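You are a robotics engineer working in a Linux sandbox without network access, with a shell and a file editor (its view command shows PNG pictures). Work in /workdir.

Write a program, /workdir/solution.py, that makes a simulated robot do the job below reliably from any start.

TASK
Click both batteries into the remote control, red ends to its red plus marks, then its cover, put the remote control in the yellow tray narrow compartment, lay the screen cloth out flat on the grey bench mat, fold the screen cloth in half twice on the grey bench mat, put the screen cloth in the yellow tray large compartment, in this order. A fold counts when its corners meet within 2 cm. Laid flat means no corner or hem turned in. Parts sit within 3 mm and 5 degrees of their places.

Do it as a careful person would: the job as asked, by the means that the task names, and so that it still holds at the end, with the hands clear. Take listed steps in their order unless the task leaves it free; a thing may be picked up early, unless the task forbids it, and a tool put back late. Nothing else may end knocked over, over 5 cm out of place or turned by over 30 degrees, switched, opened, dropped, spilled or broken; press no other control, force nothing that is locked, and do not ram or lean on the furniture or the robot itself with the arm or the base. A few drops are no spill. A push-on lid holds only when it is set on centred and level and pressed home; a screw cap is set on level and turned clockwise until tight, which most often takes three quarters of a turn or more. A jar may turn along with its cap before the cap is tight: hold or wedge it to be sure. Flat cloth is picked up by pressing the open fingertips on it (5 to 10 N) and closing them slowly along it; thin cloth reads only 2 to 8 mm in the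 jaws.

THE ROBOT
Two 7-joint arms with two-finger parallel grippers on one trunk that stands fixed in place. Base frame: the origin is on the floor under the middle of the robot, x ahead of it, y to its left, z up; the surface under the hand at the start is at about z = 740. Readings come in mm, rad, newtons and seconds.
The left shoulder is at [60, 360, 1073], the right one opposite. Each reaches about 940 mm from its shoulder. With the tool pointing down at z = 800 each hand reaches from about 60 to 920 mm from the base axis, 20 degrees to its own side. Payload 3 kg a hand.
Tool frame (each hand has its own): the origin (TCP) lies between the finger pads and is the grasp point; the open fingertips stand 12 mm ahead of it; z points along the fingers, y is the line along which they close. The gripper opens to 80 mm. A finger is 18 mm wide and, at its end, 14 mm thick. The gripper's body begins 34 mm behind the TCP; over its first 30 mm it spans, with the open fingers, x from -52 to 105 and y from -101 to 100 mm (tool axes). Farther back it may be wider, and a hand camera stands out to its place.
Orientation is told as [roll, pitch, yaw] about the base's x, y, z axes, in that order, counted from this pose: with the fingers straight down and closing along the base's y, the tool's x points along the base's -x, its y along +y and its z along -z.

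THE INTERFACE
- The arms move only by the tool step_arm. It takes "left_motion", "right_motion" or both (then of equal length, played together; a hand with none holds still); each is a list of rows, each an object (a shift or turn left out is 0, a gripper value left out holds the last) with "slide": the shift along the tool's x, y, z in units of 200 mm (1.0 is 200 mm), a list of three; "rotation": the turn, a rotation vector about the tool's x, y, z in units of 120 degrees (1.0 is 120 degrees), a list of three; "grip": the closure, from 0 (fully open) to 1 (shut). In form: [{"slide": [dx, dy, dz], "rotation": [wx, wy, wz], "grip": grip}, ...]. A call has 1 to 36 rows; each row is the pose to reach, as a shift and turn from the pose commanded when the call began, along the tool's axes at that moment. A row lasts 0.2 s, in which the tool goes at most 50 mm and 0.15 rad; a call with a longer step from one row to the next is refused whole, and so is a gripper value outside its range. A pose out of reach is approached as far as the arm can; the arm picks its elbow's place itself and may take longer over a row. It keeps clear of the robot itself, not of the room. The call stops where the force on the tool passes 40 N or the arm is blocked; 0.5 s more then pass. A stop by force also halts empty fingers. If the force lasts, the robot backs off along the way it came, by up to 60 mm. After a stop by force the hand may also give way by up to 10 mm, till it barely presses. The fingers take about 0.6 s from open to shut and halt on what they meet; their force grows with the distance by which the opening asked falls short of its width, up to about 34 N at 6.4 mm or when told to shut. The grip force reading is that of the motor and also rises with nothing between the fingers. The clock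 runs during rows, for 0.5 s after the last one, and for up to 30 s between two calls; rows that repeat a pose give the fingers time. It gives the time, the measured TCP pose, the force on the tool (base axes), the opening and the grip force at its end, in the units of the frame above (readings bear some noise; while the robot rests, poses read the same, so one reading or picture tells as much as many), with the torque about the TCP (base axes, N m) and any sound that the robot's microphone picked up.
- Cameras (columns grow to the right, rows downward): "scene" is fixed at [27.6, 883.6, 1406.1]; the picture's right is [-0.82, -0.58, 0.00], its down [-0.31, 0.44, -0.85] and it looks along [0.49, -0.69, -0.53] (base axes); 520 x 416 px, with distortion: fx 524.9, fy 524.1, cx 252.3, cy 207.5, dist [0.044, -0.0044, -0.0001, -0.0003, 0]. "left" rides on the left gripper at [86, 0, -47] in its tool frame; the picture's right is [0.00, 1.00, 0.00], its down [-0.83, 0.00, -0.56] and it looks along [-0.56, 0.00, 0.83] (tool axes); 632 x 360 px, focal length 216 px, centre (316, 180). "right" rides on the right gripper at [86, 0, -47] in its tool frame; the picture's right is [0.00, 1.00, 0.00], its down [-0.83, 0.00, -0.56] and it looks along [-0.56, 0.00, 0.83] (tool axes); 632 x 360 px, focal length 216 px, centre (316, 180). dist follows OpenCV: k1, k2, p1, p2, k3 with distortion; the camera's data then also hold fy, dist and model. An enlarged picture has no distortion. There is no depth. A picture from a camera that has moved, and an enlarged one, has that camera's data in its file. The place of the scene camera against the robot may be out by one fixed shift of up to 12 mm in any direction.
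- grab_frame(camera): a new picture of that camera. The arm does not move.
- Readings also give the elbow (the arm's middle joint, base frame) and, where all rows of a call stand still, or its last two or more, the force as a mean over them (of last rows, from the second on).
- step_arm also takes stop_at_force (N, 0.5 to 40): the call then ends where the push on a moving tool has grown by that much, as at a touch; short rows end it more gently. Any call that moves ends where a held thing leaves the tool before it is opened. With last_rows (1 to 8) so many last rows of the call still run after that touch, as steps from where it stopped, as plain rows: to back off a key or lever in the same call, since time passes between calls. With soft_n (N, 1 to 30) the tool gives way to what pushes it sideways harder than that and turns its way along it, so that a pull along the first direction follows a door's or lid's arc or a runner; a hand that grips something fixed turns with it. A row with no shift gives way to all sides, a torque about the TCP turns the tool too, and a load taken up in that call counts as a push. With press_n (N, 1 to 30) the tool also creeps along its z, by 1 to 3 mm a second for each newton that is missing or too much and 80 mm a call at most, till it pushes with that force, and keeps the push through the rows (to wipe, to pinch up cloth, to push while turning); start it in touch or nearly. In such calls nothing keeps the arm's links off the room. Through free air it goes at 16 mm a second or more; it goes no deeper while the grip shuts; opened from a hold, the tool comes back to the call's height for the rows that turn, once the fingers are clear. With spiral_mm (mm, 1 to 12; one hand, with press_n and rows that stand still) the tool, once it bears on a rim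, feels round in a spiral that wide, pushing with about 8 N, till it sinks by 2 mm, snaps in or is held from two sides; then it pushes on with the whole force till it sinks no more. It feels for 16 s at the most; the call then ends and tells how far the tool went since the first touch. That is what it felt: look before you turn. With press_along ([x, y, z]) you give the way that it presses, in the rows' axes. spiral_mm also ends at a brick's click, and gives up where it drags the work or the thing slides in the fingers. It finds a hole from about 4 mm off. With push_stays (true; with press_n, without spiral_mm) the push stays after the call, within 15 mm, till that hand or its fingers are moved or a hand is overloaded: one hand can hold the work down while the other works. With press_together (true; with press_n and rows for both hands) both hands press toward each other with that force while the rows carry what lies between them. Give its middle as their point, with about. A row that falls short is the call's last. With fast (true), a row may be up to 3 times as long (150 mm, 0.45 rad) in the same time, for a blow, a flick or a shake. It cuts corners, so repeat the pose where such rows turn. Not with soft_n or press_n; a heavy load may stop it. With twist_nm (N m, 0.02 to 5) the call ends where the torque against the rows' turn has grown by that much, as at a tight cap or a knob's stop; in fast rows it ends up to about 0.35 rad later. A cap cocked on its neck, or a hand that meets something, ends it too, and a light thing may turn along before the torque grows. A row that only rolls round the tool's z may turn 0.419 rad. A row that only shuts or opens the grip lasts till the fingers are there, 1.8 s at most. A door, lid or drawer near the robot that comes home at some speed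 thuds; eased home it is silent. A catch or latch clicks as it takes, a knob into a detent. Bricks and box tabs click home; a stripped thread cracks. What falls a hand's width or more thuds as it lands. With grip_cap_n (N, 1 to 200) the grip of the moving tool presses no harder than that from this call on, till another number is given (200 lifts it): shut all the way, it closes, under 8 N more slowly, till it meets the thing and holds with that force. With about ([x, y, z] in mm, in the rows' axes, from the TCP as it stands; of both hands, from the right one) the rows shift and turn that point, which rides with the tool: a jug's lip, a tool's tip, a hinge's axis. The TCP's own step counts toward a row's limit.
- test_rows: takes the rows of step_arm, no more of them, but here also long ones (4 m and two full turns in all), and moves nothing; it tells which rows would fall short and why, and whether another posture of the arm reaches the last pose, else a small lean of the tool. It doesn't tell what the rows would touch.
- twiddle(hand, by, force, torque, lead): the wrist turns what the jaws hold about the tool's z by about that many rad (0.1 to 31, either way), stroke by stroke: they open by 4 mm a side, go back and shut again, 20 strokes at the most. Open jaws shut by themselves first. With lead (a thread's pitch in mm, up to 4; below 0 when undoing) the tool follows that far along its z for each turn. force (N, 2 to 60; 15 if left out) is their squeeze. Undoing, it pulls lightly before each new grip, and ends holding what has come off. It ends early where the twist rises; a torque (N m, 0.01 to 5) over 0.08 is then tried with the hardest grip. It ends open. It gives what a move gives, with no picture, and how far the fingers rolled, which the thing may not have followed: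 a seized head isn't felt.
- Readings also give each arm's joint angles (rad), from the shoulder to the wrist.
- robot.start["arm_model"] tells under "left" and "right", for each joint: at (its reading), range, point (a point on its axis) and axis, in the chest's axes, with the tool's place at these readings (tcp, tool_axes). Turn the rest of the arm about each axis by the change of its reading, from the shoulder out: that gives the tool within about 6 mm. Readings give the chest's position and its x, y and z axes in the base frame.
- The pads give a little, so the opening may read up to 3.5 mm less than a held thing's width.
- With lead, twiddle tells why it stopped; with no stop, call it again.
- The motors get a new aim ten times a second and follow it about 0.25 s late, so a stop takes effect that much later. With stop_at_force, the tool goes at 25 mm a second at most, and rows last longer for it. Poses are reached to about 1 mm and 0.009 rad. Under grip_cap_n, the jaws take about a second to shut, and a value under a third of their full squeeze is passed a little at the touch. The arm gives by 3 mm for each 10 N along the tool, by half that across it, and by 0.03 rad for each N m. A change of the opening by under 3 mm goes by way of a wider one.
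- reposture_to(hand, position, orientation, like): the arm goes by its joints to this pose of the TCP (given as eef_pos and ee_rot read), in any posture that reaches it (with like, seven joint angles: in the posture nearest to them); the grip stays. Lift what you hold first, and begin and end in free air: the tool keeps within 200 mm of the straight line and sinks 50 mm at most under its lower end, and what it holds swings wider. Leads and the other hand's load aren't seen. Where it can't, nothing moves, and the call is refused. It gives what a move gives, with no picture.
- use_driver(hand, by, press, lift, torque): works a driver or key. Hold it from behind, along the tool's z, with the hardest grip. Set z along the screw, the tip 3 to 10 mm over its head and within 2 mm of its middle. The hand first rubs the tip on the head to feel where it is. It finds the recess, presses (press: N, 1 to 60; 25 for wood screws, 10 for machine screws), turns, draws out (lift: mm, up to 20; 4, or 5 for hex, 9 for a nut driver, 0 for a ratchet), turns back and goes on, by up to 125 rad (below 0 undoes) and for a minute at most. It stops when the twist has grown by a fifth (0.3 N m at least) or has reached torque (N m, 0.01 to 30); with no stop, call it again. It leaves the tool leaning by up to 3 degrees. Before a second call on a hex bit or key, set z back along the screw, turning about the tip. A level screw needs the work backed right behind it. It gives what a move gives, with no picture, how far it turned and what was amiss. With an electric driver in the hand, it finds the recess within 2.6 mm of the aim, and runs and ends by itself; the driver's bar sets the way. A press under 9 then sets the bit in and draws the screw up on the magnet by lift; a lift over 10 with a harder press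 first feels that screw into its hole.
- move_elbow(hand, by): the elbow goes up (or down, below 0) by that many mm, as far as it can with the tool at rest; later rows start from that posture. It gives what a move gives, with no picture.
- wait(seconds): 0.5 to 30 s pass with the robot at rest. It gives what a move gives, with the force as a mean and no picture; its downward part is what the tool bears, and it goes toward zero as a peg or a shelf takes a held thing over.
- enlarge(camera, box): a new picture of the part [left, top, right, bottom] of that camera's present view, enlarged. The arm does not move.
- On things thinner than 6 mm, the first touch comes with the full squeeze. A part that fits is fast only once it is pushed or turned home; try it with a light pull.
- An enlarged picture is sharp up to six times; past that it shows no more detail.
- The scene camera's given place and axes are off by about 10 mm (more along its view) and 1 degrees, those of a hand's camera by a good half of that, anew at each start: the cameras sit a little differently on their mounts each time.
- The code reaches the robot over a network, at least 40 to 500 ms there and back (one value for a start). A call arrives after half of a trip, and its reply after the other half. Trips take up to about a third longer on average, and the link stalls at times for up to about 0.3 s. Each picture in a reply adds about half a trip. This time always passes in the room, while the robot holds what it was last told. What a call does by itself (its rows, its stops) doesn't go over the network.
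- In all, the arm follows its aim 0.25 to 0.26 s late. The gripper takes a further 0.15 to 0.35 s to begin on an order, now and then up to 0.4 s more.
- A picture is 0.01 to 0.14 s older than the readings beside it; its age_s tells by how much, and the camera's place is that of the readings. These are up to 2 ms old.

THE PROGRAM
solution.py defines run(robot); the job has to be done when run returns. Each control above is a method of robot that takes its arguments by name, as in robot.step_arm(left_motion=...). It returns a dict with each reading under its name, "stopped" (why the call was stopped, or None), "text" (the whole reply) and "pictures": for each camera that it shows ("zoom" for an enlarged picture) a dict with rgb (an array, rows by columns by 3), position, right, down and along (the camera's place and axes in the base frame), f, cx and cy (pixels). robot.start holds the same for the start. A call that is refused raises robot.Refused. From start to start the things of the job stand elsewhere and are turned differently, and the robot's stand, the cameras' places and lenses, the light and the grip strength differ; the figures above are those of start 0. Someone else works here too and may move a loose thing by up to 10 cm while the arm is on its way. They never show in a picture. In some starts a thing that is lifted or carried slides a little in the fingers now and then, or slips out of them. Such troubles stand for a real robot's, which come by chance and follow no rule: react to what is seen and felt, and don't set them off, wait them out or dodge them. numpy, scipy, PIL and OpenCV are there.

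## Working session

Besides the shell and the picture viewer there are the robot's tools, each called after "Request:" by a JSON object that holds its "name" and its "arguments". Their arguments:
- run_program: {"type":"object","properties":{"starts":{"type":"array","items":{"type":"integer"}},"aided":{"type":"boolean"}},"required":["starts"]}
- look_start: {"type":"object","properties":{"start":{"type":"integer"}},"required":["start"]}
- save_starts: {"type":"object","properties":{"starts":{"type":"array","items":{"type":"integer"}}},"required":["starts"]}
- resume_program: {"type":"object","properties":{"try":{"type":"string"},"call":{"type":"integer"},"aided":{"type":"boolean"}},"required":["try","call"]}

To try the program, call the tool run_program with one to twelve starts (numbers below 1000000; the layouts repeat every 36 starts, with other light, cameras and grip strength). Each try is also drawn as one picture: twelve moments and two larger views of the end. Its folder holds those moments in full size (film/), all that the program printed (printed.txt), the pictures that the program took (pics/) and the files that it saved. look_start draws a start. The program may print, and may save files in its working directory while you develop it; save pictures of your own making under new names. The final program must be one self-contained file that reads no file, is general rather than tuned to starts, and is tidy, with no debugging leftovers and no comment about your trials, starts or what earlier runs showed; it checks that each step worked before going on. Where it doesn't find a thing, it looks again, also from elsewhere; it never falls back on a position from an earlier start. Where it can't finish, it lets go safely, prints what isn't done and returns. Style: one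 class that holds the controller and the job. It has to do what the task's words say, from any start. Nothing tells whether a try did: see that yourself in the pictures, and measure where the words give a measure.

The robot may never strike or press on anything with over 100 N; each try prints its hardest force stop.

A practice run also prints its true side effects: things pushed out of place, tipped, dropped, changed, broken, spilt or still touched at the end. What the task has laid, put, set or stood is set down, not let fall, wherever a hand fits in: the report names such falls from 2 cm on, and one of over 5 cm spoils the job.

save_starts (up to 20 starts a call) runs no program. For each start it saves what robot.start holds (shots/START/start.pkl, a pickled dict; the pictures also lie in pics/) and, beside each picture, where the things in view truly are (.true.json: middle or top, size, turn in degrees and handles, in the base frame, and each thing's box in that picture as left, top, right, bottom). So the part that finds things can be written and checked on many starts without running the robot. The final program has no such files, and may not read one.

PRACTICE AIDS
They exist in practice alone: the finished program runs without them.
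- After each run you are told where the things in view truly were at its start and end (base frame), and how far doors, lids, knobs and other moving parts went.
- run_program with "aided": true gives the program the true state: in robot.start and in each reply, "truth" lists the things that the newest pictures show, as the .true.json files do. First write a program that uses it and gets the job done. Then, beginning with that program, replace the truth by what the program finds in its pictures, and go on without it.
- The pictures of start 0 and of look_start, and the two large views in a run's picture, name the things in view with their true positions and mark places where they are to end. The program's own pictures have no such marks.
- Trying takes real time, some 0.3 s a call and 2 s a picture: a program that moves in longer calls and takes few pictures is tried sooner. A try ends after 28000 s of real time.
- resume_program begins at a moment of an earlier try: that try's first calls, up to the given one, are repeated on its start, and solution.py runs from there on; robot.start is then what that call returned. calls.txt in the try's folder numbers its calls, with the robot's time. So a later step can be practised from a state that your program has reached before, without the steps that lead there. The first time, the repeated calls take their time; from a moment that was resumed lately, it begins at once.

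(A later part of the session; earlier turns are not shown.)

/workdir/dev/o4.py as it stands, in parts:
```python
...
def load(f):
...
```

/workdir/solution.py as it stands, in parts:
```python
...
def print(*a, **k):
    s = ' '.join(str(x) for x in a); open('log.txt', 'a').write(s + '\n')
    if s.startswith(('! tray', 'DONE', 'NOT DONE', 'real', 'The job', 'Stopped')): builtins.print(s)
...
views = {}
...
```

Request:
{"name": "run_program", "arguments": {"starts": [3459,3498,3539,3580,3617,3655,3696,3733,3771,3811,3851,3858], "aided": true}}

```text
start 3459: the program ran to its end; ended at 326 s after 184 calls; force stops 5, the hardest at 40 N; side effects: none; picture: runs/065_start3459/film.png
truly, at the start (base frame, mm): remote control middle [483.0, -230.0, 761.0], turned -173.0 degrees; battery middle [416.0, -173.0, 755.0], turned -173.0 degrees; battery middle [412.0, -137.0, 755.0], turned 7.0 degrees; battery cover middle [523.0, -142.0, 757.0], turned -179.0 degrees; yellow tray narrow compartment top [622.0, 398.0, 744.0], turned -90.0 degrees; screen cloth middle [527.0, 87.0, 753.0], its own corners [[438.0, -42.0, 741.0], [642.0, 8.0, 741.0], [612.0, 203.0, 744.0], [399.0, 156.0, 742.0]], 43% lying open; grey bench mat top [480.0, 111.0, 740.0], turned 0.0 degrees; yellow tray large compartment top [468.0, 398.0, 744.0], turned -90.0 degrees; yellow tray middle [513.0, 398.0, 752.0], turned -90.0 degrees; remote board middle [478.0, -188.0, 745.0], turned 97.0 degrees; red loom middle [570.0, -436.0, 743.0]; yellow loom middle [670.0, -436.0, 743.0]; red plug middle [547.0, -518.0, 745.0], turned -85.0 degrees; red plug middle [593.0, -518.0, 745.0], turned -95.0 degrees; yellow plug middle [647.0, -518.0, 745.0], turned -76.0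 degrees; yellow plug middle [693.0, -518.0, 745.0], turned -109.0 degrees
truly, at the end (base frame, mm): remote control middle [483.0, -230.0, 761.0], turned -173.0 degrees; battery middle [416.0, -173.0, 755.0], turned -173.0 degrees; battery middle [412.0, -137.0, 755.0], turned 7.0 degrees; battery cover middle [523.0, -142.0, 757.0], turned -179.0 degrees; screen cloth middle [473.0, 386.0, 757.0], its own corners [[542.0, 316.0, 745.0], [549.0, 317.0, 750.0], [554.0, 319.0, 746.0], [538.0, 320.0, 749.0]], 21% lying open; yellow tray large compartment top [468.0, 398.0, 744.0], turned -90.0 degrees; pilot bulb middle [550.0, 610.0, 765.0], turned -90.0 degrees; red plug middle [547.0, -518.0, 745.0], turned -85.0 degrees; control knob middle [595.0, 610.0, 756.0], turned -40.0 degrees; control knob middle [597.0, 655.0, 756.0], turned -125.0 degrees; control knob middle [595.0, 700.0, 756.0], turned -70.0 degrees; red plug middle [593.0, -518.0, 745.0], turned -95.0 degrees; smoothing capacitor middle [647.0, 685.0, 778.0], turned -90.0 degrees; fuse cap middle [647.0, 620.0, 761.0], turned -90.0 degrees; fittings board middle [625.0, 655.0, 750.0], turned -90.0 degrees; yellow tray middle [513.0, 398.0, 752.0], turned -90.0 degrees
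! tray (-1 -4) (-7 -4) (5 6) (3 2) max 16 [158. 149.]

start 3498: the program ran to its end; ended at 353 s after 196 calls; force stops 11, the hardest at 40 N; side effects: none; picture: runs/065_start3498/film.png
truly, at the start (base frame, mm): remote control middle [396.0, -265.0, 761.0], turned 91.0 degrees; battery middle [460.0, -205.0, 755.0], turned 91.0 degrees; battery middle [496.0, -204.0, 755.0], turned -89.0 degrees; battery cover middle [478.0, -315.0, 757.0], turned 85.0 degrees; yellow tray narrow compartment top [565.0, 399.0, 744.0], turned -105.0 degrees; screen cloth middle [483.0, 176.0, 753.0], its own corners [[363.0, 74.0, 741.0], [574.0, 70.0, 741.0], [595.0, 266.0, 743.0], [377.0, 276.0, 742.0]], 43% lying open; grey bench mat top [480.0, 160.0, 740.0], turned 0.0 degrees; yellow tray large compartment top [417.0, 439.0, 744.0], turned -105.0 degrees; remote board middle [438.0, -265.0, 745.0], turned 1.0 degrees; red loom middle [570.0, -386.0, 743.0]; yellow loom middle [670.0, -386.0, 743.0]; red plug middle [547.0, -468.0, 745.0], turned -85.0 degrees; red plug middle [593.0, -468.0, 745.0], turned -95.0 degrees; yellow tray middle [460.0, 428.0, 752.0], turned -105.0 degrees; yellow plug middle [647.0, -468.0, 745.0], turned -76.0 degrees; yellow plug middle [693.0, -468.0, 745.0], turned -109.0 degrees
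truly, at the end (base frame, mm): remote control middle [396.0, -265.0, 761.0], turned 91.0 degrees; battery middle [460.0, -205.0, 755.0], turned 91.0 degrees; battery middle [496.0, -204.0, 755.0], turned -89.0 degrees; battery cover middle [478.0, -315.0, 757.0], turned 85.0 degrees; yellow tray narrow compartment top [565.0, 399.0, 744.0], turned -105.0 degrees; screen cloth middle [421.0, 433.0, 759.0], its own corners [[454.0, 345.0, 745.0], [478.0, 350.0, 750.0], [474.0, 353.0, 751.0], [469.0, 355.0, 747.0]], 20% lying open; grey bench mat top [480.0, 160.0, 740.0], turned 0.0 degrees; yellow tray large compartment top [417.0, 439.0, 744.0], turned -105.0 degrees; pilot bulb middle [550.0, 660.0, 765.0], turned -90.0 degrees; yellow tray middle [460.0, 428.0, 752.0], turned -105.0 degrees; control knob middle [595.0, 660.0, 756.0], turned -40.0 degrees; red plug middle [547.0, -468.0, 745.0], turned -85.0 degrees; control knob middle [597.0, 705.0, 756.0], turned -125.0 degrees; control knob middle [595.0, 750.0, 756.0], turned -70.0 degrees; red plug middle [593.0, -468.0, 745.0], turned -95.0 degrees; fuse cap middle [647.0, 670.0, 761.0], turned -90.0 degrees
! tray (-3 -15) (-3 3) (1 6) (6 7) max 25 [154. 148.]

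start 3539: the program ran to its end; ended at 417 s after 201 calls; force stops 8, the hardest at 40 N; side effects: none; picture: runs/065_start3539/film.png
truly, at the start (base frame, mm): remote control middle [374.0, -143.0, 761.0], turned -8.0 degrees; battery middle [425.0, -215.0, 755.0], turned -8.0 degrees; battery middle [420.0, -250.0, 755.0], turned 172.0 degrees; battery cover middle [313.0, -217.0, 757.0], turned -14.0 degrees; yellow tray narrow compartment top [600.0, 436.0, 744.0], turned -86.0 degrees; screen cloth middle [495.0, 66.0, 753.0], its own corners [[377.0, -38.0, 741.0], [588.0, -39.0, 741.0], [605.0, 158.0, 744.0], [387.0, 164.0, 742.0]], 43% lying open; yellow tray large compartment top [447.0, 425.0, 744.0], turned -86.0 degrees; red loom middle [570.0, -436.0, 743.0]; yellow loom middle [670.0, -436.0, 743.0]; yellow tray middle [491.0, 428.0, 752.0], turned -86.0 degrees; remote board middle [368.0, -184.0, 745.0], turned -98.0 degrees; red plug middle [593.0, -518.0, 745.0], turned -95.0 degrees; yellow plug middle [647.0, -518.0, 745.0], turned -76.0 degrees; red plug middle [547.0, -518.0, 745.0], turned -85.0 degrees; yellow plug middle [693.0, -518.0, 745.0], turned -109.0 degrees
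truly, at the end (base frame, mm): remote control middle [374.0, -143.0, 761.0], turned -8.0 degrees; battery middle [425.0, -215.0, 755.0], turned -8.0 degrees; battery middle [420.0, -250.0, 755.0], turned 172.0 degrees; battery cover middle [313.0, -217.0, 757.0], turned -14.0 degrees; yellow tray narrow compartment top [600.0, 436.0, 744.0], turned -86.0 degrees; screen cloth middle [457.0, 410.0, 763.0], its own corners [[528.0, 348.0, 745.0], [537.0, 360.0, 749.0], [532.0, 364.0, 747.0], [526.0, 353.0, 749.0]], 19% lying open; yellow tray large compartment top [447.0, 425.0, 744.0], turned -86.0 degrees; pilot bulb middle [550.0, 610.0, 765.0], turned -90.0 degrees; red plug middle [547.0, -518.0, 745.0], turned -85.0 degrees; control knob middle [595.0, 610.0, 756.0], turned -40.0 degrees; control knob middle [597.0, 655.0, 756.0], turned -125.0 degrees; yellow tray middle [491.0, 428.0, 752.0], turned -86.0 degrees; control knob middle [595.0, 700.0, 756.0], turned -70.0 degrees; red plug middle [593.0, -518.0, 745.0], turned -95.0 degrees; smoothing capacitor middle [647.0, 685.0, 778.0], turned -90.0 degrees; fuse cap middle [647.0, 620.0, 761.0], turned -90.0 degrees
! tray (3 -8) (-2 -5) (-4 7) (3 7) max 16 [150. 153.]

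start 3580: the program ran to its end; ended at 453 s after 202 calls; force stops 9, the hardest at 40 N; side effects: none; picture: runs/065_start3580/film.png
truly, at the start (base frame, mm): remote control middle [453.0, -298.0, 761.0], turned -89.0 degrees; battery middle [389.0, -359.0, 755.0], turned -89.0 degrees; battery middle [353.0, -360.0, 755.0], turned 91.0 degrees; battery cover middle [370.0, -249.0, 757.0], turned -95.0 degrees; yellow tray narrow compartment top [642.0, 380.0, 744.0], turned -102.0 degrees; screen cloth middle [537.0, 122.0, 753.0], its own corners [[411.0, 29.0, 741.0], [620.0, 9.0, 741.0], [655.0, 204.0, 743.0], [439.0, 229.0, 742.0]], 43% lying open; grey bench mat top [480.0, 111.0, 740.0], turned 0.0 degrees; yellow tray large compartment top [492.0, 413.0, 744.0], turned -102.0 degrees; remote board middle [411.0, -299.0, 745.0], turned -179.0 degrees; red loom middle [570.0, -436.0, 743.0]; red plug middle [547.0, -518.0, 745.0], turned -85.0 degrees; yellow loom middle [670.0, -436.0, 743.0]; red plug middle [593.0, -518.0, 745.0], turned -95.0 degrees
truly, at the end (base frame, mm): remote control middle [453.0, -298.0, 761.0], turned -89.0 degrees; battery middle [389.0, -359.0, 755.0], turned -89.0 degrees; battery middle [353.0, -360.0, 755.0], turned 91.0 degrees; battery cover middle [370.0, -249.0, 757.0], turned -95.0 degrees; yellow tray narrow compartment top [642.0, 380.0, 744.0], turned -102.0 degrees; screen cloth middle [505.0, 413.0, 758.0], its own corners [[550.0, 325.0, 745.0], [540.0, 334.0, 775.0], [569.0, 324.0, 747.0], [555.0, 331.0, 745.0]], 22% lying open; grey bench mat top [480.0, 111.0, 740.0], turned 0.0 degrees; yellow tray large compartment top [492.0, 413.0, 744.0], turned -102.0 degrees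; pilot bulb middle [550.0, 610.0, 765.0], turned -90.0 degrees; red plug middle [547.0, -518.0, 745.0], turned -85.0 degrees; control knob middle [595.0, 610.0, 756.0], turned -40.0 degrees; control knob middle [597.0, 655.0, 756.0], turned -125.0 degrees; red plug middle [593.0, -518.0, 745.0], turned -95.0 degrees; fuse cap middle [647.0, 620.0, 761.0], turned -90.0 degrees; fittings board middle [625.0, 655.0, 750.0], turned -90.0 degrees; red loom middle [570.0, -436.0, 743.0]
! tray (1 -5) (-1 3) (11 11) (-11 -9) max 31 [153. 146.]

start 3617: the program ran to its end; ended at 369 s after 208 calls; force stops 3, the hardest at 40 N; side effects: none; picture: runs/065_start3617/film.png
truly, at the start (base frame, mm): remote control middle [503.0, -124.0, 761.0], turned 12.0 degrees; battery middle [576.0, -175.0, 755.0], turned 12.0 degrees; battery middle [583.0, -210.0, 755.0], turned -168.0 degrees; battery cover middle [471.0, -214.0, 757.0], turned 6.0 degrees; yellow tray narrow compartment top [573.0, 455.0, 744.0], turned -108.0 degrees; screen cloth middle [520.0, 158.0, 753.0], its own corners [[434.0, 27.0, 741.0], [637.0, 82.0, 741.0], [602.0, 276.0, 744.0], [390.0, 224.0, 742.0]], 43% lying open; grey bench mat top [480.0, 210.0, 740.0], turned 0.0 degrees; yellow tray large compartment top [427.0, 501.0, 744.0], turned -108.0 degrees; remote board middle [512.0, -165.0, 745.0], turned -78.0 degrees; red loom middle [570.0, -336.0, 743.0]; yellow loom middle [670.0, -336.0, 743.0]; red plug middle [547.0, -418.0, 745.0], turned -85.0 degrees; red plug middle [593.0, -418.0, 745.0], turned -95.0 degrees; yellow plug middle [647.0, -418.0, 745.0], turned -76.0 degrees; yellow plug middle [693.0, -418.0, 745.0], turned -109.0 degrees; yellow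 tray middle [469.0, 488.0, 752.0], turned -108.0 degrees
truly, at the end (base frame, mm): remote control middle [503.0, -124.0, 761.0], turned 12.0 degrees; battery middle [576.0, -175.0, 755.0], turned 12.0 degrees; battery middle [583.0, -210.0, 755.0], turned -168.0 degrees; battery cover middle [471.0, -214.0, 757.0], turned 6.0 degrees; screen cloth middle [427.0, 489.0, 760.0], its own corners [[479.0, 405.0, 745.0], [484.0, 405.0, 758.0], [487.0, 410.0, 756.0], [480.0, 411.0, 754.0]], 20% lying open; grey bench mat top [480.0, 210.0, 740.0], turned 0.0 degrees; yellow tray large compartment top [427.0, 501.0, 744.0], turned -108.0 degrees; yellow tray middle [469.0, 488.0, 752.0], turned -108.0 degrees; pilot bulb middle [550.0, 710.0, 765.0], turned -90.0 degrees; control knob middle [595.0, 710.0, 756.0], turned -40.0 degrees; cartridge fuse middle [550.0, 800.0, 764.0], turned -90.0 degrees; red plug middle [547.0, -418.0, 745.0], turned -85.0 degrees; control knob middle [597.0, 755.0, 756.0], turned -125.0 degrees; fuse cap middle [647.0, 720.0, 761.0], turned -90.0 degrees; red plug middle [593.0, -418.0, 745.0], turned -95.0 degrees; control knob middle [595.0, 800.0, 756.0], turned -70.0 degrees
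! tray (0 -4) (-4 0) (1 5) (3 0) max 9 [144. 150.]

start 3655: the program ran to its end; ended at 426 s after 197 calls; force stops 7, the hardest at 40 N; side effects: none; picture: runs/065_start3655/film.png
truly, at the start (base frame, mm): remote control middle [487.0, -283.0, 761.0], turned 162.0 degrees; battery middle [451.0, -203.0, 755.0], turned 162.0 degrees; battery middle [462.0, -169.0, 755.0], turned -18.0 degrees; battery cover middle [560.0, -221.0, 757.0], turned 156.0 degrees; yellow tray narrow compartment top [640.0, 424.0, 744.0], turned -73.0 degrees; screen cloth middle [456.0, 85.0, 753.0], its own corners [[388.0, -57.0, 741.0], [583.0, 24.0, 741.0], [522.0, 212.0, 743.0], [319.0, 133.0, 742.0]], 43% lying open; grey bench mat top [480.0, 111.0, 740.0], turned 0.0 degrees; yellow tray large compartment top [493.0, 378.0, 744.0], turned -73.0 degrees; red loom middle [570.0, -436.0, 743.0]; yellow loom middle [670.0, -436.0, 743.0]; red plug middle [593.0, -518.0, 745.0], turned -95.0 degrees; red plug middle [547.0, -518.0, 745.0], turned -85.0 degrees; remote board middle [500.0, -243.0, 745.0], turned 72.0 degrees; yellow plug middle [647.0, -518.0, 745.0], turned -76.0 degrees; yellow plug middle [693.0, -518.0, 745.0], turned -109.0 degrees; yellow tray middle [536.0, 391.0, 752.0], turned -73.0 degrees
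truly, at the end (base frame, mm): remote control middle [487.0, -283.0, 761.0], turned 162.0 degrees; battery middle [451.0, -203.0, 755.0], turned 162.0 degrees; battery middle [462.0, -169.0, 755.0], turned -18.0 degrees; battery cover middle [560.0, -221.0, 757.0], turned 156.0 degrees; yellow tray narrow compartment top [640.0, 424.0, 744.0], turned -73.0 degrees; screen cloth middle [495.0, 386.0, 762.0], its own corners [[591.0, 328.0, 745.0], [544.0, 321.0, 758.0], [559.0, 323.0, 767.0], [599.0, 329.0, 745.0]], 21% lying open; grey bench mat top [480.0, 111.0, 740.0], turned 0.0 degrees; yellow tray large compartment top [493.0, 378.0, 744.0], turned -73.0 degrees; pilot bulb middle [550.0, 610.0, 765.0], turned -90.0 degrees; red plug middle [547.0, -518.0, 745.0], turned -85.0 degrees; control knob middle [595.0, 610.0, 756.0], turned -40.0 degrees; red plug middle [593.0, -518.0, 745.0], turned -95.0 degrees; fuse cap middle [647.0, 620.0, 761.0], turned -90.0 degrees; fittings board middle [625.0, 655.0, 750.0], turned -90.0 degrees; red loom middle [570.0, -436.0, 743.0]; yellow tray middle [536.0, 391.0, 752.0], turned -73.0 degrees
! tray (11 14) (16 21) (-9 -11) (-18 -23) max 56 [193. 143.]

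start 3696: the program ran to its end; ended at 300 s after 184 calls; force stops 6, the hardest at 40 N; side effects: none; picture: runs/065_start3696/film.png
truly, at the start (base frame, mm): remote control middle [476.0, -255.0, 761.0], turned -164.0 degrees; battery middle [400.0, -210.0, 755.0], turned -164.0 degrees; battery middle [390.0, -175.0, 755.0], turned 16.0 degrees; battery cover middle [501.0, -162.0, 757.0], turned -170.0 degrees; yellow tray narrow compartment top [651.0, 422.0, 744.0], turned -82.0 degrees; screen cloth middle [471.0, 96.0, 753.0], its own corners [[372.0, -26.0, 741.0], [580.0, 7.0, 741.0], [565.0, 205.0, 743.0], [349.0, 175.0, 742.0]], 43% lying open; grey bench mat top [480.0, 111.0, 740.0], turned 0.0 degrees; yellow tray large compartment top [499.0, 400.0, 744.0], turned -82.0 degrees; remote board middle [464.0, -215.0, 745.0], turned 106.0 degrees; red loom middle [570.0, -436.0, 743.0]; red plug middle [547.0, -518.0, 745.0], turned -85.0 degrees; yellow loom middle [670.0, -436.0, 743.0]; red plug middle [593.0, -518.0, 745.0], turned -95.0 degrees; yellow plug middle [647.0, -518.0, 745.0], turned -76.0 degrees; yellow tray middle [544.0, 406.0, 752.0], turned -82.0 degrees
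truly, at the end (base frame, mm): remote control middle [476.0, -255.0, 761.0], turned -164.0 degrees; battery middle [400.0, -210.0, 755.0], turned -164.0 degrees; battery middle [390.0, -175.0, 755.0], turned 16.0 degrees; battery cover middle [501.0, -162.0, 757.0], turned -170.0 degrees; yellow tray narrow compartment top [651.0, 422.0, 744.0], turned -82.0 degrees; screen cloth middle [510.0, 401.0, 760.0], its own corners [[580.0, 344.0, 751.0], [591.0, 340.0, 751.0], [594.0, 334.0, 749.0], [571.0, 352.0, 758.0]], 20% lying open; grey bench mat top [480.0, 111.0, 740.0], turned 0.0 degrees; yellow tray large compartment top [499.0, 400.0, 744.0], turned -82.0 degrees; pilot bulb middle [550.0, 610.0, 765.0], turned -90.0 degrees; red plug middle [547.0, -518.0, 745.0], turned -85.0 degrees; control knob middle [595.0, 610.0, 756.0], turned -40.0 degrees; control knob middle [597.0, 655.0, 756.0], turned -125.0 degrees; control knob middle [595.0, 700.0, 756.0], turned -70.0 degrees; red plug middle [593.0, -518.0, 745.0], turned -95.0 degrees; smoothing capacitor middle [647.0, 685.0, 778.0], turned -90.0 degrees; fuse cap middle [647.0, 620.0, 761.0], turned -90.0 degrees
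! tray (-4 -2) (-16 -3) (13 2) (7 3) max 29 [168. 146.]

start 3733: the program ran to its end; ended at 381 s after 185 calls; force stops 4, the hardest at 40 N; side effects: none; picture: runs/065_start3733/film.png
truly, at the start (base frame, mm): remote control middle [434.0, -270.0, 761.0], turned 153.0 degrees; battery middle [410.0, -185.0, 755.0], turned 153.0 degrees; battery middle [426.0, -153.0, 755.0], turned -27.0 degrees; battery cover middle [516.0, -219.0, 757.0], turned 147.0 degrees; yellow tray narrow compartment top [562.0, 429.0, 744.0], turned -83.0 degrees; screen cloth middle [503.0, 58.0, 753.0], its own corners [[430.0, -82.0, 741.0], [627.0, -7.0, 741.0], [572.0, 183.0, 744.0], [367.0, 110.0, 742.0]], 43% lying open; grey bench mat top [480.0, 111.0, 740.0], turned 0.0 degrees; yellow tray large compartment top [410.0, 409.0, 744.0], turned -83.0 degrees; red loom middle [570.0, -436.0, 743.0]; yellow loom middle [670.0, -436.0, 743.0]; remote board middle [453.0, -232.0, 745.0], turned 63.0 degrees; red plug middle [593.0, -518.0, 745.0], turned -95.0 degrees; yellow plug middle [647.0, -518.0, 745.0], turned -76.0 degrees; red plug middle [547.0, -518.0, 745.0], turned -85.0 degrees; yellow plug middle [693.0, -518.0, 745.0], turned -109.0 degrees; yellow tray middle [454.0, 415.0, 752.0], turned -83.0 degrees
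truly, at the end (base frame, mm): remote control middle [434.0, -270.0, 761.0], turned 153.0 degrees; battery middle [410.0, -185.0, 755.0], turned 153.0 degrees; battery middle [426.0, -153.0, 755.0], turned -27.0 degrees; battery cover middle [516.0, -219.0, 757.0], turned 147.0 degrees; yellow tray narrow compartment top [562.0, 429.0, 744.0], turned -83.0 degrees; screen cloth middle [417.0, 394.0, 758.0], its own corners [[489.0, 331.0, 745.0], [500.0, 341.0, 756.0], [501.0, 343.0, 755.0], [492.0, 341.0, 751.0]], 22% lying open; yellow tray large compartment top [410.0, 409.0, 744.0], turned -83.0 degrees; pilot bulb middle [550.0, 610.0, 765.0], turned -90.0 degrees; red plug middle [547.0, -518.0, 745.0], turned -85.0 degrees; control knob middle [595.0, 610.0, 756.0], turned -40.0 degrees; yellow tray middle [454.0, 415.0, 752.0], turned -83.0 degrees; red plug middle [593.0, -518.0, 745.0], turned -95.0 degrees; fuse cap middle [647.0, 620.0, 761.0], turned -90.0 degrees; fittings board middle [625.0, 655.0, 750.0], turned -90.0 degrees; red loom middle [570.0, -436.0, 743.0]; yellow plug middle [647.0, -518.0, 745.0], turned -76.0 degrees
! tray (-2 -10) (-4 0) (3 6) (3 4) max 17 [156. 149.]

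start 3771: the program ran to its end; ended at 371 s after 209 calls; force stops 4, the hardest at 40 N; side effects: none; picture: runs/065_start3771/film.png
truly, at the start (base frame, mm): remote control middle [380.0, -349.0, 761.0], turned 174.0 degrees; battery middle [327.0, -279.0, 755.0], turned 174.0 degrees; battery middle [331.0, -243.0, 755.0], turned -6.0 degrees; battery cover middle [439.0, -273.0, 757.0], turned 168.0 degrees; yellow tray narrow compartment top [678.0, 380.0, 744.0], turned -88.0 degrees; screen cloth middle [538.0, 107.0, 753.0], its own corners [[428.0, -6.0, 741.0], [638.0, 8.0, 741.0], [641.0, 206.0, 744.0], [423.0, 196.0, 742.0]], 42% lying open; grey bench mat top [480.0, 111.0, 740.0], turned 0.0 degrees; yellow tray large compartment top [524.0, 375.0, 744.0], turned -88.0 degrees; remote board middle [384.0, -308.0, 745.0], turned 84.0 degrees; red loom middle [570.0, -436.0, 743.0]; red plug middle [547.0, -518.0, 745.0], turned -85.0 degrees; red plug middle [593.0, -518.0, 745.0], turned -95.0 degrees; yellow loom middle [670.0, -436.0, 743.0]; yellow plug middle [647.0, -518.0, 745.0], turned -76.0 degrees; yellow plug middle [693.0, -518.0, 745.0], turned -109.0 degrees; yellow tray middle [569.0, 376.0, 752.0], turned -88.0 degrees
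truly, at the end (base frame, mm): remote control middle [380.0, -349.0, 761.0], turned 174.0 degrees; battery middle [327.0, -279.0, 755.0], turned 174.0 degrees; battery middle [331.0, -243.0, 755.0], turned -6.0 degrees; battery cover middle [439.0, -273.0, 757.0], turned 168.0 degrees; yellow tray narrow compartment top [678.0, 380.0, 744.0], turned -88.0 degrees; screen cloth middle [533.0, 370.0, 761.0], its own corners [[598.0, 287.0, 745.0], [589.0, 306.0, 767.0], [604.0, 305.0, 763.0], [614.0, 298.0, 745.0]], 21% lying open; grey bench mat top [480.0, 111.0, 740.0], turned 0.0 degrees; yellow tray large compartment top [524.0, 375.0, 744.0], turned -88.0 degrees; pilot bulb middle [550.0, 610.0, 765.0], turned -90.0 degrees; red plug middle [547.0, -518.0, 745.0], turned -85.0 degrees; control knob middle [595.0, 610.0, 756.0], turned -40.0 degrees; control knob middle [597.0, 655.0, 756.0], turned -125.0 degrees; control knob middle [595.0, 700.0, 756.0], turned -70.0 degrees; red plug middle [593.0, -518.0, 745.0], turned -95.0 degrees; smoothing capacitor middle [647.0, 685.0, 778.0], turned -90.0 degrees; fuse cap middle [647.0, 620.0, 761.0], turned -90.0 degrees
! tray (5 -11) (10 7) (-2 6) (-14 -2) max 26 [158. 145.]

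start 3811: the program ran to its end; ended at 459 s after 207 calls; force stops 8, the hardest at 40 N; side effects: none; picture: runs/065_start3811/film.png
truly, at the start (base frame, mm): remote control middle [446.0, -407.0, 761.0], turned -122.0 degrees; battery middle [360.0, -424.0, 755.0], turned -122.0 degrees; battery middle [329.0, -404.0, 755.0], turned 58.0 degrees; battery cover middle [404.0, -321.0, 757.0], turned -128.0 degrees; yellow tray narrow compartment top [628.0, 348.0, 744.0], turned -70.0 degrees; screen cloth middle [531.0, -23.0, 753.0], its own corners [[419.0, -133.0, 741.0], [629.0, -123.0, 741.0], [636.0, 75.0, 744.0], [418.0, 70.0, 742.0]], 44% lying open; grey bench mat top [480.0, 10.0, 740.0], turned 0.0 degrees; yellow tray large compartment top [485.0, 295.0, 744.0], turned -70.0 degrees; remote board middle [411.0, -385.0, 745.0], turned 148.0 degrees; red loom middle [570.0, -536.0, 743.0]; red plug middle [547.0, -618.0, 745.0], turned -85.0 degrees; yellow loom middle [670.0, -536.0, 743.0]; red plug middle [593.0, -618.0, 745.0], turned -95.0 degrees; yellow tray middle [526.0, 310.0, 752.0], turned -70.0 degrees; yellow plug middle [647.0, -618.0, 745.0], turned -76.0 degrees
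truly, at the end (base frame, mm): remote control middle [446.0, -407.0, 761.0], turned -122.0 degrees; battery middle [360.0, -424.0, 755.0], turned -122.0 degrees; battery middle [329.0, -404.0, 755.0], turned 58.0 degrees; battery cover middle [404.0, -321.0, 757.0], turned -128.0 degrees; yellow tray narrow compartment top [628.0, 348.0, 744.0], turned -70.0 degrees; screen cloth middle [500.0, 289.0, 761.0], its own corners [[584.0, 260.0, 745.0], [589.0, 243.0, 747.0], [592.0, 245.0, 745.0], [573.0, 241.0, 745.0]], 19% lying open; grey bench mat top [480.0, 10.0, 740.0], turned 0.0 degrees; yellow tray large compartment top [485.0, 295.0, 744.0], turned -70.0 degrees; pilot bulb middle [550.0, 510.0, 765.0], turned -90.0 degrees; red plug middle [547.0, -618.0, 745.0], turned -85.0 degrees; control knob middle [595.0, 600.0, 756.0], turned -70.0 degrees; red loom middle [570.0, -536.0, 743.0]; control knob middle [597.0, 555.0, 756.0], turned -125.0 degrees; red plug middle [593.0, -618.0, 745.0], turned -95.0 degrees; control knob middle [595.0, 510.0, 756.0], turned -40.0 degrees; smoothing capacitor middle [647.0, 585.0, 778.0], turned -90.0 degrees
! tray (-7 11) (-7 -11) (8 2) (6 -1) max 22 [161. 137.]

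start 3851: the program ran to its end; ended at 378 s after 187 calls; force stops 0; side effects: none; picture: runs/065_start3851/film.png
truly, at the start (base frame, mm): remote control middle [456.0, -308.0, 761.0], turned -165.0 degrees; battery middle [381.0, -260.0, 755.0], turned -165.0 degrees; battery middle [372.0, -225.0, 755.0], turned 15.0 degrees; battery cover middle [483.0, -216.0, 757.0], turned -171.0 degrees; yellow tray narrow compartment top [591.0, 453.0, 744.0], turned -87.0 degrees; screen cloth middle [539.0, 72.0, 753.0], its own corners [[446.0, -55.0, 741.0], [652.0, -11.0, 741.0], [627.0, 186.0, 744.0], [413.0, 145.0, 742.0]], 43% lying open; grey bench mat top [480.0, 111.0, 740.0], turned 0.0 degrees; yellow tray large compartment top [438.0, 446.0, 744.0], turned -87.0 degrees; remote board middle [445.0, -267.0, 745.0], turned 105.0 degrees; red loom middle [570.0, -436.0, 743.0]; red plug middle [547.0, -518.0, 745.0], turned -85.0 degrees; red plug middle [593.0, -518.0, 745.0], turned -95.0 degrees; yellow tray middle [482.0, 448.0, 752.0], turned -87.0 degrees; yellow loom middle [670.0, -436.0, 743.0]; yellow plug middle [647.0, -518.0, 745.0], turned -76.0 degrees
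truly, at the end (base frame, mm): remote control middle [456.0, -308.0, 761.0], turned -165.0 degrees; battery middle [381.0, -260.0, 755.0], turned -165.0 degrees; battery middle [372.0, -225.0, 755.0], turned 15.0 degrees; battery cover middle [483.0, -216.0, 757.0], turned -171.0 degrees; yellow tray narrow compartment top [591.0, 453.0, 744.0], turned -87.0 degrees; screen cloth middle [441.0, 441.0, 759.0], its own corners [[517.0, 366.0, 753.0], [520.0, 385.0, 757.0], [514.0, 373.0, 753.0], [515.0, 378.0, 747.0]], 20% lying open; grey bench mat top [480.0, 111.0, 740.0], turned 0.0 degrees; yellow tray large compartment top [438.0, 446.0, 744.0], turned -87.0 degrees; pilot bulb middle [550.0, 610.0, 765.0], turned -90.0 degrees; red plug middle [547.0, -518.0, 745.0], turned -85.0 degrees; yellow tray middle [482.0, 448.0, 752.0], turned -87.0 degrees; control knob middle [595.0, 610.0, 756.0], turned -40.0 degrees; control knob middle [597.0, 655.0, 756.0], turned -125.0 degrees; control knob middle [595.0, 700.0, 756.0], turned -70.0 degrees; red plug middle [593.0, -518.0, 745.0], turned -95.0 degrees; smoothing capacitor middle [647.0, 685.0, 778.0], turned -90.0 degrees
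! tray (7 -7) (-3 1) (0 -4) (-3 10) max 19 [152. 155.]

start 3858: the program ran to its end; ended at 408 s after 203 calls; force stops 8, the hardest at 40 N; side effects: none; picture: runs/065_start3858/film.png
truly, at the start (base frame, mm): remote control middle [396.0, -265.0, 761.0], turned 91.0 degrees; battery middle [460.0, -205.0, 755.0], turned 91.0 degrees; battery middle [496.0, -204.0, 755.0], turned -89.0 degrees; battery cover middle [478.0, -315.0, 757.0], turned 85.0 degrees; yellow tray narrow compartment top [565.0, 399.0, 744.0], turned -105.0 degrees; screen cloth middle [483.0, 176.0, 753.0], its own corners [[363.0, 74.0, 741.0], [574.0, 70.0, 741.0], [595.0, 266.0, 743.0], [377.0, 276.0, 742.0]], 43% lying open; grey bench mat top [480.0, 160.0, 740.0], turned 0.0 degrees; yellow tray large compartment top [417.0, 439.0, 744.0], turned -105.0 degrees; red loom middle [570.0, -386.0, 743.0]; remote board middle [438.0, -265.0, 745.0], turned 1.0 degrees; yellow loom middle [670.0, -386.0, 743.0]; red plug middle [547.0, -468.0, 745.0], turned -85.0 degrees; red plug middle [593.0, -468.0, 745.0], turned -95.0 degrees; yellow plug middle [647.0, -468.0, 745.0], turned -76.0 degrees; yellow plug middle [693.0, -468.0, 745.0], turned -109.0 degrees; yellow tray middle [460.0, 428.0, 752.0], turned -105.0 degrees
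truly, at the end (base frame, mm): remote control middle [396.0, -265.0, 761.0], turned 91.0 degrees; battery middle [460.0, -205.0, 755.0], turned 91.0 degrees; battery middle [496.0, -204.0, 755.0], turned -89.0 degrees; battery cover middle [478.0, -315.0, 757.0], turned 85.0 degrees; yellow tray narrow compartment top [565.0, 399.0, 744.0], turned -105.0 degrees; screen cloth middle [431.0, 428.0, 761.0], its own corners [[468.0, 338.0, 745.0], [486.0, 348.0, 747.0], [478.0, 350.0, 747.0], [480.0, 356.0, 745.0]], 20% lying open; grey bench mat top [480.0, 160.0, 740.0], turned 0.0 degrees; yellow tray large compartment top [417.0, 439.0, 744.0], turned -105.0 degrees; yellow tray middle [460.0, 428.0, 752.0], turned -105.0 degrees; red plug middle [547.0, -468.0, 745.0], turned -85.0 degrees; red plug middle [593.0, -468.0, 745.0], turned -95.0 degrees; fittings board middle [625.0, 705.0, 750.0], turned -90.0 degrees; smoothing capacitor middle [647.0, 735.0, 778.0], turned -90.0 degrees; screening can middle [700.0, 657.0, 778.0], turned -90.0 degrees; red loom middle [570.0, -386.0, 743.0]; yellow plug middle [647.0, -468.0, 745.0], turned -76.0 degrees
! tray (3 -14) (-6 6) (-2 1) (4 7) max 22 [156. 151.]
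```

```bash
cd /workdir; cat > /tmp/l.py <<'P'
import glob,re,sys
for f in sorted(glob.glob(f'/workdir/runs/{sys.argv[1]}_start*/log.txt')):
    n=f.split('start')[1].split('/')[0]
    if len(sys.argv)>3 and n not in sys.argv[3:]: continue
    L=open(f).read().split('\n'); print('==',n,re.sub(r"[{}':]|txt.: \d+,",'',L[0]))
    k=next((i for i,l in enumerate(L) if l.startswith('! strip')),0); s=''
    for l in L[k:]:
        if not re.search(sys.argv[2],l): continue
        if 'HARD' in l: s+=' H'; continue
        l=re.sub(r'peek \d+ |\.0\b|\[.*?\]','',l.strip('! '))[:110]
        s+=('\n' if l.startswith(('q','tray')) else ' | ')+l
    print(s)
P
python3 /tmp/l.py 065 '^! |HARD|shut|NOT' 
```

```text
== 3459 V  bias 2, level 0, forces (2, 5), push 28
 | strip (6 9) (5 -1)  | shut 1.9/37 2.1/36
q (-2 -5) (-4 0) (5 1) (2 5) max 10  H | shut 7.9/29
q (-3 -7) (-7 -5) (5 6) (5 6) max 16  H H | shut 8.4/28
quarter (-2 -3) (-7 -5) (5 8) (4 0) max 17  H H | shut 7.3/29
tray (-1 -4) (-7 -4) (5 6) (3 2) max 16 
== 3498 V  bias 6, level 0, forces (2, 5), push 28
 | strip (5 8) (5 -2)  | shut 3.6/17 2.4/26
q (4 -12) (-2 1) (-1 3) (-1 8) max 21  H H H | shut 8.2/10
q (-2 -9) (-2 -1) (2 4) (2 7) max 16  H H H H H | shut 8.6/26
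quarter (-4 -19) (-2 3) (1 7) (5 9) max 30  H H H | shut 7.9/25
tray (-3 -15) (-3 3) (1 6) (6 7) max 25 
== 3539 V  bias 10, level 0, forces (2, 5), push 28
 | strip (7 7) (6 2)  | shut 2/16 2.3/16
q (9 -19) (1 -4) (-5 8) (-5 16) max 38  H H | shut 7.4/8
q (6 -12) (-3 -2) (-4 6) (1 7) max 21  H H H | shut 8.7/16
quarter (5 -7) (-1 -6) (-5 7) (1 6) max 17  H H H | shut 7.3/25
tray (3 -8) (-2 -5) (-4 7) (3 7) max 16 
== 3580 V  bias 2, level 1, forces (2, 5), push 28
 | strip (6 7) (5 -3)  | shut 2.3/6 2.1/12
q (-3 1) (-5 0) (8 -6) (0 5) max 14  H H | shut 8.1/11
q (1 1) (0 1) (11 7) (-12 -9) max 28  H H H H H | shut 7.3/15
quarter (3 -1) (0 5) (12 19) (-16 -23) max 50  H H | shut 6.7/22
tray (1 -5) (-1 3) (11 11) (-11 -9) max 31 
== 3617 V  bias 6, level 1, forces (2, 5), push 28
 | strip (6 9) (4 0)  | shut 3/35 2.2/35
q (6 -11) (-3 1) (-3 2) (0 8) max 20  | shut 7.3/30
q (0 -9) (-3 -1) (1 5) (1 5) max 14  H | shut 7.2/29
quarter (3 -2) (-3 -2) (0 4) (0 0) max 7  H H | shut 6.9/32
tray (0 -4) (-4 0) (1 5) (3 0) max 9 
== 3655 V  bias 10, level 1, forces (2, 5), push 28
 | strip (6 6) (7 -1)  | shut 2.1/17 2.7/16
q (7 8) (7 15) (-6 -13) (-7 -10) max 31  | shut 8.2/31
q (7 6) (7 13) (-6 -8) (-8 -11) max 28  H | shut 8.1/12
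quarter (12 -11) (13 4) (-13 12) (-12 -5) max 34  H H H H | shut 3.6/30
tray (11 14) (16 21) (-9 -11) (-18 -23) max 56 
== 3696 V  bias 2, level 0, forces (5, 2), push 28
 | strip (7 8) (6 0)  | shut 2.1/31 2.3/31
q (-4 -3) (-10 2) (9 -3) (5 4) max 19  H H H H | shut 6.3/29
q (-5 -1) (-14 -1) (10 1) (9 1) max 24  H | shut 6.9/29 H
quarter (-4 -7) (-14 3) (13 -1) (5 5) max 27  | shut 6.8/30
tray (-4 -2) (-16 -3) (13 2) (7 3) max 29 
== 3733 V  bias 6, level 0, forces (5, 2), push 28
 | strip (8 10) (6 3)  | shut 3.2/23 2.2/28
q (5 -11) (-3 -1) (-3 4) (1 8) max 19  H H | shut 6.8/25
q (-1 -12) (-5 0) (1 6) (4 6) max 19  H | shut 8.5/30
quarter (-2 -9) (-4 0) (3 6) (3 3) max 15  H | shut 7.2/35
tray (-2 -10) (-4 0) (3 6) (3 4) max 17 
== 3771 V  bias 10, level 0, forces (5, 2), push 28
 | strip (7 8) (6 1)  | shut 1.8/16 2.5/16
q (9 2) (5 15) (-7 -11) (-7 -6) max 29  H H | shut 6.4/20
q (6 -15) (8 12) (-6 7) (-7 -4) max 28  H | shut 8.7/17
quarter (7 -11) (8 12) (-3 5) (-12 -6) max 28  H | shut 6.3/11
tray (5 -11) (10 7) (-2 6) (-14 -2) max 26 
== 3811 V  bias 2, level 1, forces (5, 2), push 28
 | strip (8 8) (7 5)  | shut 2/18 2.5/29
q (-7 1) (-5 -2) (7 0) (6 2) max 14  H H H | shut 7.9/11
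q (-6 9) (-8 -8) (4 0) (10 -1) max 19  | shut 9.1/9
quarter (-3 5) (-10 -10) (7 3) (6 1) max 21  | shut 7.9/10
tray (-7 11) (-7 -11) (8 2) (6 -1) max 22 
== 3851 V  bias 6, level 1, forces (5, 2), push 28
 | strip (6 11) (4 -1)  | shut 9.4/26 2.6/27
q (9 -14) (2 -4) (2 1) (-13 17) max 38  | shut 7.6/24
q (7 -3) (0 4) (1 1) (-9 -2) max 16  | shut 9.4/28 | NOTE 149 left hand : row 1 (row 1: the arm would meet the other arm; short by 21 mm and 0 rad) | NOTE 150 left hand : row 1 (row 1: the arm would meet the other arm; short by 19 mm and 0 rad)
quarter (8 -5) (-3 0) (0 0) (-5 5) max 16  | shut 6.8/25
tray (7 -7) (-3 1) (0 -4) (-3 10) max 19 
== 3858 V  bias 10, level 1, forces (5, 2), push 28
 | strip (7 9) (5 -2)  | shut 2.5/5 2.6/10
q (9 -20) (1 -3) (-4 4) (-6 19) max 41  H H H H H | shut 6.2/7
q (7 3) (-2 -1) (-6 -5) (0 3) max 16  H H | shut 8.3/8
quarter (4 -12) (-4 3) (-2 0) (2 9) max 22  H | shut 7.3/6
tray (3 -14) (-6 6) (-2 1) (4 7) max 22 
```

```bash
cd /workdir && python3 /tmp/l.py 065 '^! q|peek.*(stand|push|clamp|laid)' 3696 3771 3655 3580 | sed 's/ | /\n   /g' | awk '/^==/{c=0} /^q/{c++} c<2'; python3 /tmp/l.py 065 'peek.*stand' | sed 's/([^)]*)//g; s/stand *//g'
```

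```text
== 3580 V  bias 2, level 1, forces (2, 5), push 28

q (-3 1) (-5 0) (8 -6) (0 5) max 14 
   stand (12 6 1) (10 6 3) (22 -1 2) (9 8 9) tilt0.4 F1 lever-4 z755.2
   push (38 6 1) (32 5 2) (40 0 3) (29 10 6) tilt0 F3 lever-47 z752.4
   clamp (36 3 1) (33 6 9) (44 -4 13) (31 -2 28)
   laid (35 0 8) (32 6 19) (44 -3 24) (31 -1 39)
== 3655 V  bias 10, level 1, forces (2, 5), push 28

q (7 8) (7 15) (-6 -13) (-7 -10) max 31 
   stand (23 7 1) (23 14 1) (10 -15 4) (9 -12 6) tilt-0 F-1 lever4 z754.6
   push (48 4 1) (46 9 2) (30 -21 1) (28 -19 4) tilt0 F6 lever11 z752.3
   clamp (47 -2 1) (38 5 18) (26 -5 22) (24 -11 25)
   laid (47 -5 13) (39 5 29) (26 -4 33) (23 -10 36)
== 3696 V  bias 2, level 0, forces (5, 2), push 28

q (-4 -3) (-10 2) (9 -3) (5 4) max 19 
   stand (14 -1 1) (8 4 3) (26 -1 1) (22 5 6) tilt0 F7 lever7 z752.4
   push (38 0 1) (30 4 2) (40 1 2) (35 13 2) tilt0 F1 lever19 z752.3
   clamp (28 -3 20) (14 0 22) (40 -4 16) (34 3 17)
   laid (28 -2 30) (14 0 33) (40 -3 26) (35 3 27)
== 3771 V  bias 10, level 0, forces (5, 2), push 28

q (9 2) (5 15) (-7 -11) (-7 -6) max 29 
   stand (22 -8 1) (19 4 6) (6 -21 4) (2 -21 6) tilt0 F6 lever12 z752.3
   push (40 -14 1) (36 2 4) (20 -26 3) (17 -25 6) tilt-0 F9 lever26 z752.4
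   clamp (34 -5 16) (30 6 13) (18 -2 16) (16 -3 24)
   laid (34 -5 28) (31 7 25) (17 -2 28) (16 -2 35)
== 3459 V  bias 2, level 0, forces , push 28
 | tilt-0 F-1 lever-16 z754.8 | tilt0 F4 lever19 z752.3 | tilt0 F7 lever41 z752.2
== 3498 V  bias 6, level 0, forces , push 28
 | tilt-0.2 F0 lever-18 z754.2 | tilt0 F7 lever46 z752.4 | tilt0 F6 lever26 z752.3
== 3539 V  bias 10, level 0, forces , push 28
 | tilt-0.2 F1 lever-1 z755.4 | tilt0 F5 lever19 z752.3 | tilt0 F6 lever-50 z752.2
== 3580 V  bias 2, level 1, forces , push 28
 | tilt0.4 F1 lever-4 z755.2 | tilt-0 F4 lever-9 z752.2 | tilt0 F5 lever-10 z752.4
== 3617 V  bias 6, level 1, forces , push 28
 | tilt0.2 F0 lever0 z755.3 | tilt0 F4 lever22 z752.4 | tilt0 F5 lever1 z752.4
== 3655 V  bias 10, level 1, forces , push 28
 | tilt-0 F-1 lever4 z754.6 | tilt0 F6 lever1 z752.3 | tilt-0 F4 lever3 z752.3
== 3696 V  bias 2, level 0, forces , push 28
 | tilt0 F7 lever7 z752.4 | tilt-0.2 F0 lever17 z754.4 | tilt-0.2 F0 lever-9 z755.4
== 3733 V  bias 6, level 0, forces , push 28
 | tilt0 F6 lever10 z752.5 | tilt-0.2 F-0 lever20 z752.9 | tilt0.2 F-0 lever-14 z754
== 3771 V  bias 10, level 0, forces , push 28
 | tilt0 F6 lever12 z752.3 | tilt-0.2 F0 lever16 z755.7 | tilt0.2 F1 lever7 z754.4
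== 3811 V  bias 2, level 1, forces , push 28
 | tilt0 F7 lever10 z752.3 | tilt0.2 F1 lever-22 z754.6 | tilt-0.2 F-0 lever-4 z754.5
== 3851 V  bias 6, level 1, forces , push 28
 | tilt0 F6 lever11 z752.2 | tilt0 F0 lever-16 z752.5 | tilt-0.2 F0 lever0 z754.7
== 3858 V  bias 10, level 1, forces , push 28
 | tilt0 F7 lever2 z752.6 | tilt0.2 F0 lever0 z754.9 | tilt0 F0 lever-37 z754.1
```

```bash
cd /workdir && for r in 059 061; do for d in runs/${r}_start*; do echo "$(basename $d) $(grep -a -m1 -E '^! strip' $d/log.txt) $(grep -a -A8 -m1 -E 'second_fold' $d/log.txt | grep -a -m1 shut) $(grep -a -m1 -E '^! (q|quarter|fold2|half2) ' $d/log.txt)"; done; done; grep -n "bias\|+ 6) \* along\|spine = \|hem = " runs/059_start*/solution.py | head -3; python3 -c "
import pickle,glob
for f in glob.glob('runs/059_start*/views.pkl')[:2]: print(pickle.load(open(f,'rb')).keys())"
```

```text
059_start1730 ! strip (5 9) (3 1) [321. 157.]   shut 8.2/26 2.4/14  ! quarter (-1 -9) (-4 -1) (3 2) (1 8) max 16 [164. 158.]
059_start1746 ! strip (9 3) (11 3) [322. 156.]   shut 7.2/28 2.4/25  ! quarter (-11 0) (-4 1) (11 -6) (5 5) max 23 [169. 157.]
059_start1750 ! strip (8 5) (8 0) [318. 156.]   shut 7.6/25 2.1/28  ! quarter (-6 -11) (-12 11) (9 -2) (9 2) max 25 [172. 162.]
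059_start1761 ! strip (12 6) (10 2) [322. 156.]   shut 6.5/28 2.2/28  ! quarter (-8 -2) (-3 -1) (8 -5) (4 8) max 16 [171. 159.]
059_start1764 ! strip (7 6) (6 2) [318. 155.]   shut 3.1/28 1.5/26  ! quarter (3 -7) (-5 5) (-1 0) (2 3) max 14 [160. 164.]
059_start1768 ! strip (7 7) (5 -1) [319. 155.]   shut 2.2/20 1.5/34  ! quarter (-12 -26) (-9 -28) (11 19) (9 36) max 66 [172. 160.]
059_start1787 ! strip (8 7) (7 2) [319. 156.]   shut 6.9/25 1.3/26  ! quarter (-5 13) (3 -5) (4 -2) (-1 -6) max 20 [165. 151.]
059_start1795   
059_start1809 ! strip (6 8) (5 2) [317. 156.]   shut 2.9/35 2.4/37  ! quarter (4 -13) (-5 3) (-1 5) (2 6) max 19 [162. 164.]
059_start1816   
059_start1821   
059_start1827   
061_start1960 ! strip (4 8) (5 -3) [317. 156.]   shut 4.1/19 2.4/21  ! q (10 -16) (4 -5) (-4 6) (-10 15) max 37 [171. 158.]
061_start2001 ! strip (6 8) (5 2) [322. 157.]   shut 6.1/29 2.0/36  ! q (20 -20) (8 -10) (-15 16) (-13 15) max 50 [182. 161.]
061_start2043 ! strip (6 8) (5 -1) [320. 157.]   shut 3.1/27 2.3/27  ! q (9 -11) (1 -1) (-4 7) (-6 5) max 22 [167. 162.]
061_start2083 ! strip (8 8) (7 8) [318. 156.]   shut 3.2/34 2.3/37  ! q (10 -15) (3 -6) (-6 8) (-7 13) max 32 [171. 160.]
061_start2088 ! strip (8 7) (5 1) [320. 156.]   shut 3.3/34 2.0/29  ! q (11 -8) (2 6) (-9 -5) (-4 8) max 22 [164. 160.]
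061_start2135 ! strip (8 6) (8 3) [319. 156.]   shut 3.2/27 2.0/26  ! q (5 -12) (-4 0) (-1 6) (0 6) max 19 [163. 165.]
061_start2164 ! strip (7 10) (6 0) [320. 156.]   shut 1.7/33 1.3/36  ! q (-8 18) (-4 4) (5 -12) (6 -9) max 33 [164. 152.]
061_start2229 ! strip (10 7) (9 3) [322. 156.]   shut 8.8/22 3.4/7  ! q (-6 30) (-3 -18) (7 -6) (2 -6) max 49 [162. 156.]
061_start2254 ! strip (6 5) (8 1) [319. 155.]   shut 2.3/8 2.6/15  ! q (-10 4) (-1 -6) (9 -7) (2 9) max 22 [167. 159.]
061_start2286 ! strip (9 6) (9 1) [323. 157.]   shut 8.9/23 2.1/32  ! q (-10 12) (-5 3) (9 -4) (6 -11) max 28 [156. 169.]
061_start2306 ! strip (4 8) (4 1) [320. 156.]   shut 1.8/27 2.6/15  ! q (-3 -2) (-2 -2) (3 -1) (2 5) max 9 [166. 153.]
061_start2349 ! strip (4 7) (4 3) [319. 157.]   shut 6.2/28 2.1/38  ! q (-10 12) (-8 -15) (13 -6) (6 9) max 28 [168. 157.]
runs/059_start1730/solution.py:1001:        spine = edge_of(cloth, (tips[0] + tips[2]) / 2 + 6 * along - 40 * across, yaw + np.pi / 2)
runs/059_start1730/solution.py:1002:        hem = edge_of(cloth, (tips[1] + tips[3]) / 2 + 4.5 * along + 40 * across, yaw - np.pi / 2)
runs/059_start1746/solution.py:1001:        spine = edge_of(cloth, (tips[0] + tips[2]) / 2 + 6 * along - 40 * across, yaw + np.pi / 2)
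dict_keys(['flat', 'strip', '2low', 'quarter', 'squared', 'tray'])
dict_keys(['flat', 'strip', '2low', 'quarter', 'squared', 'tray'])
```

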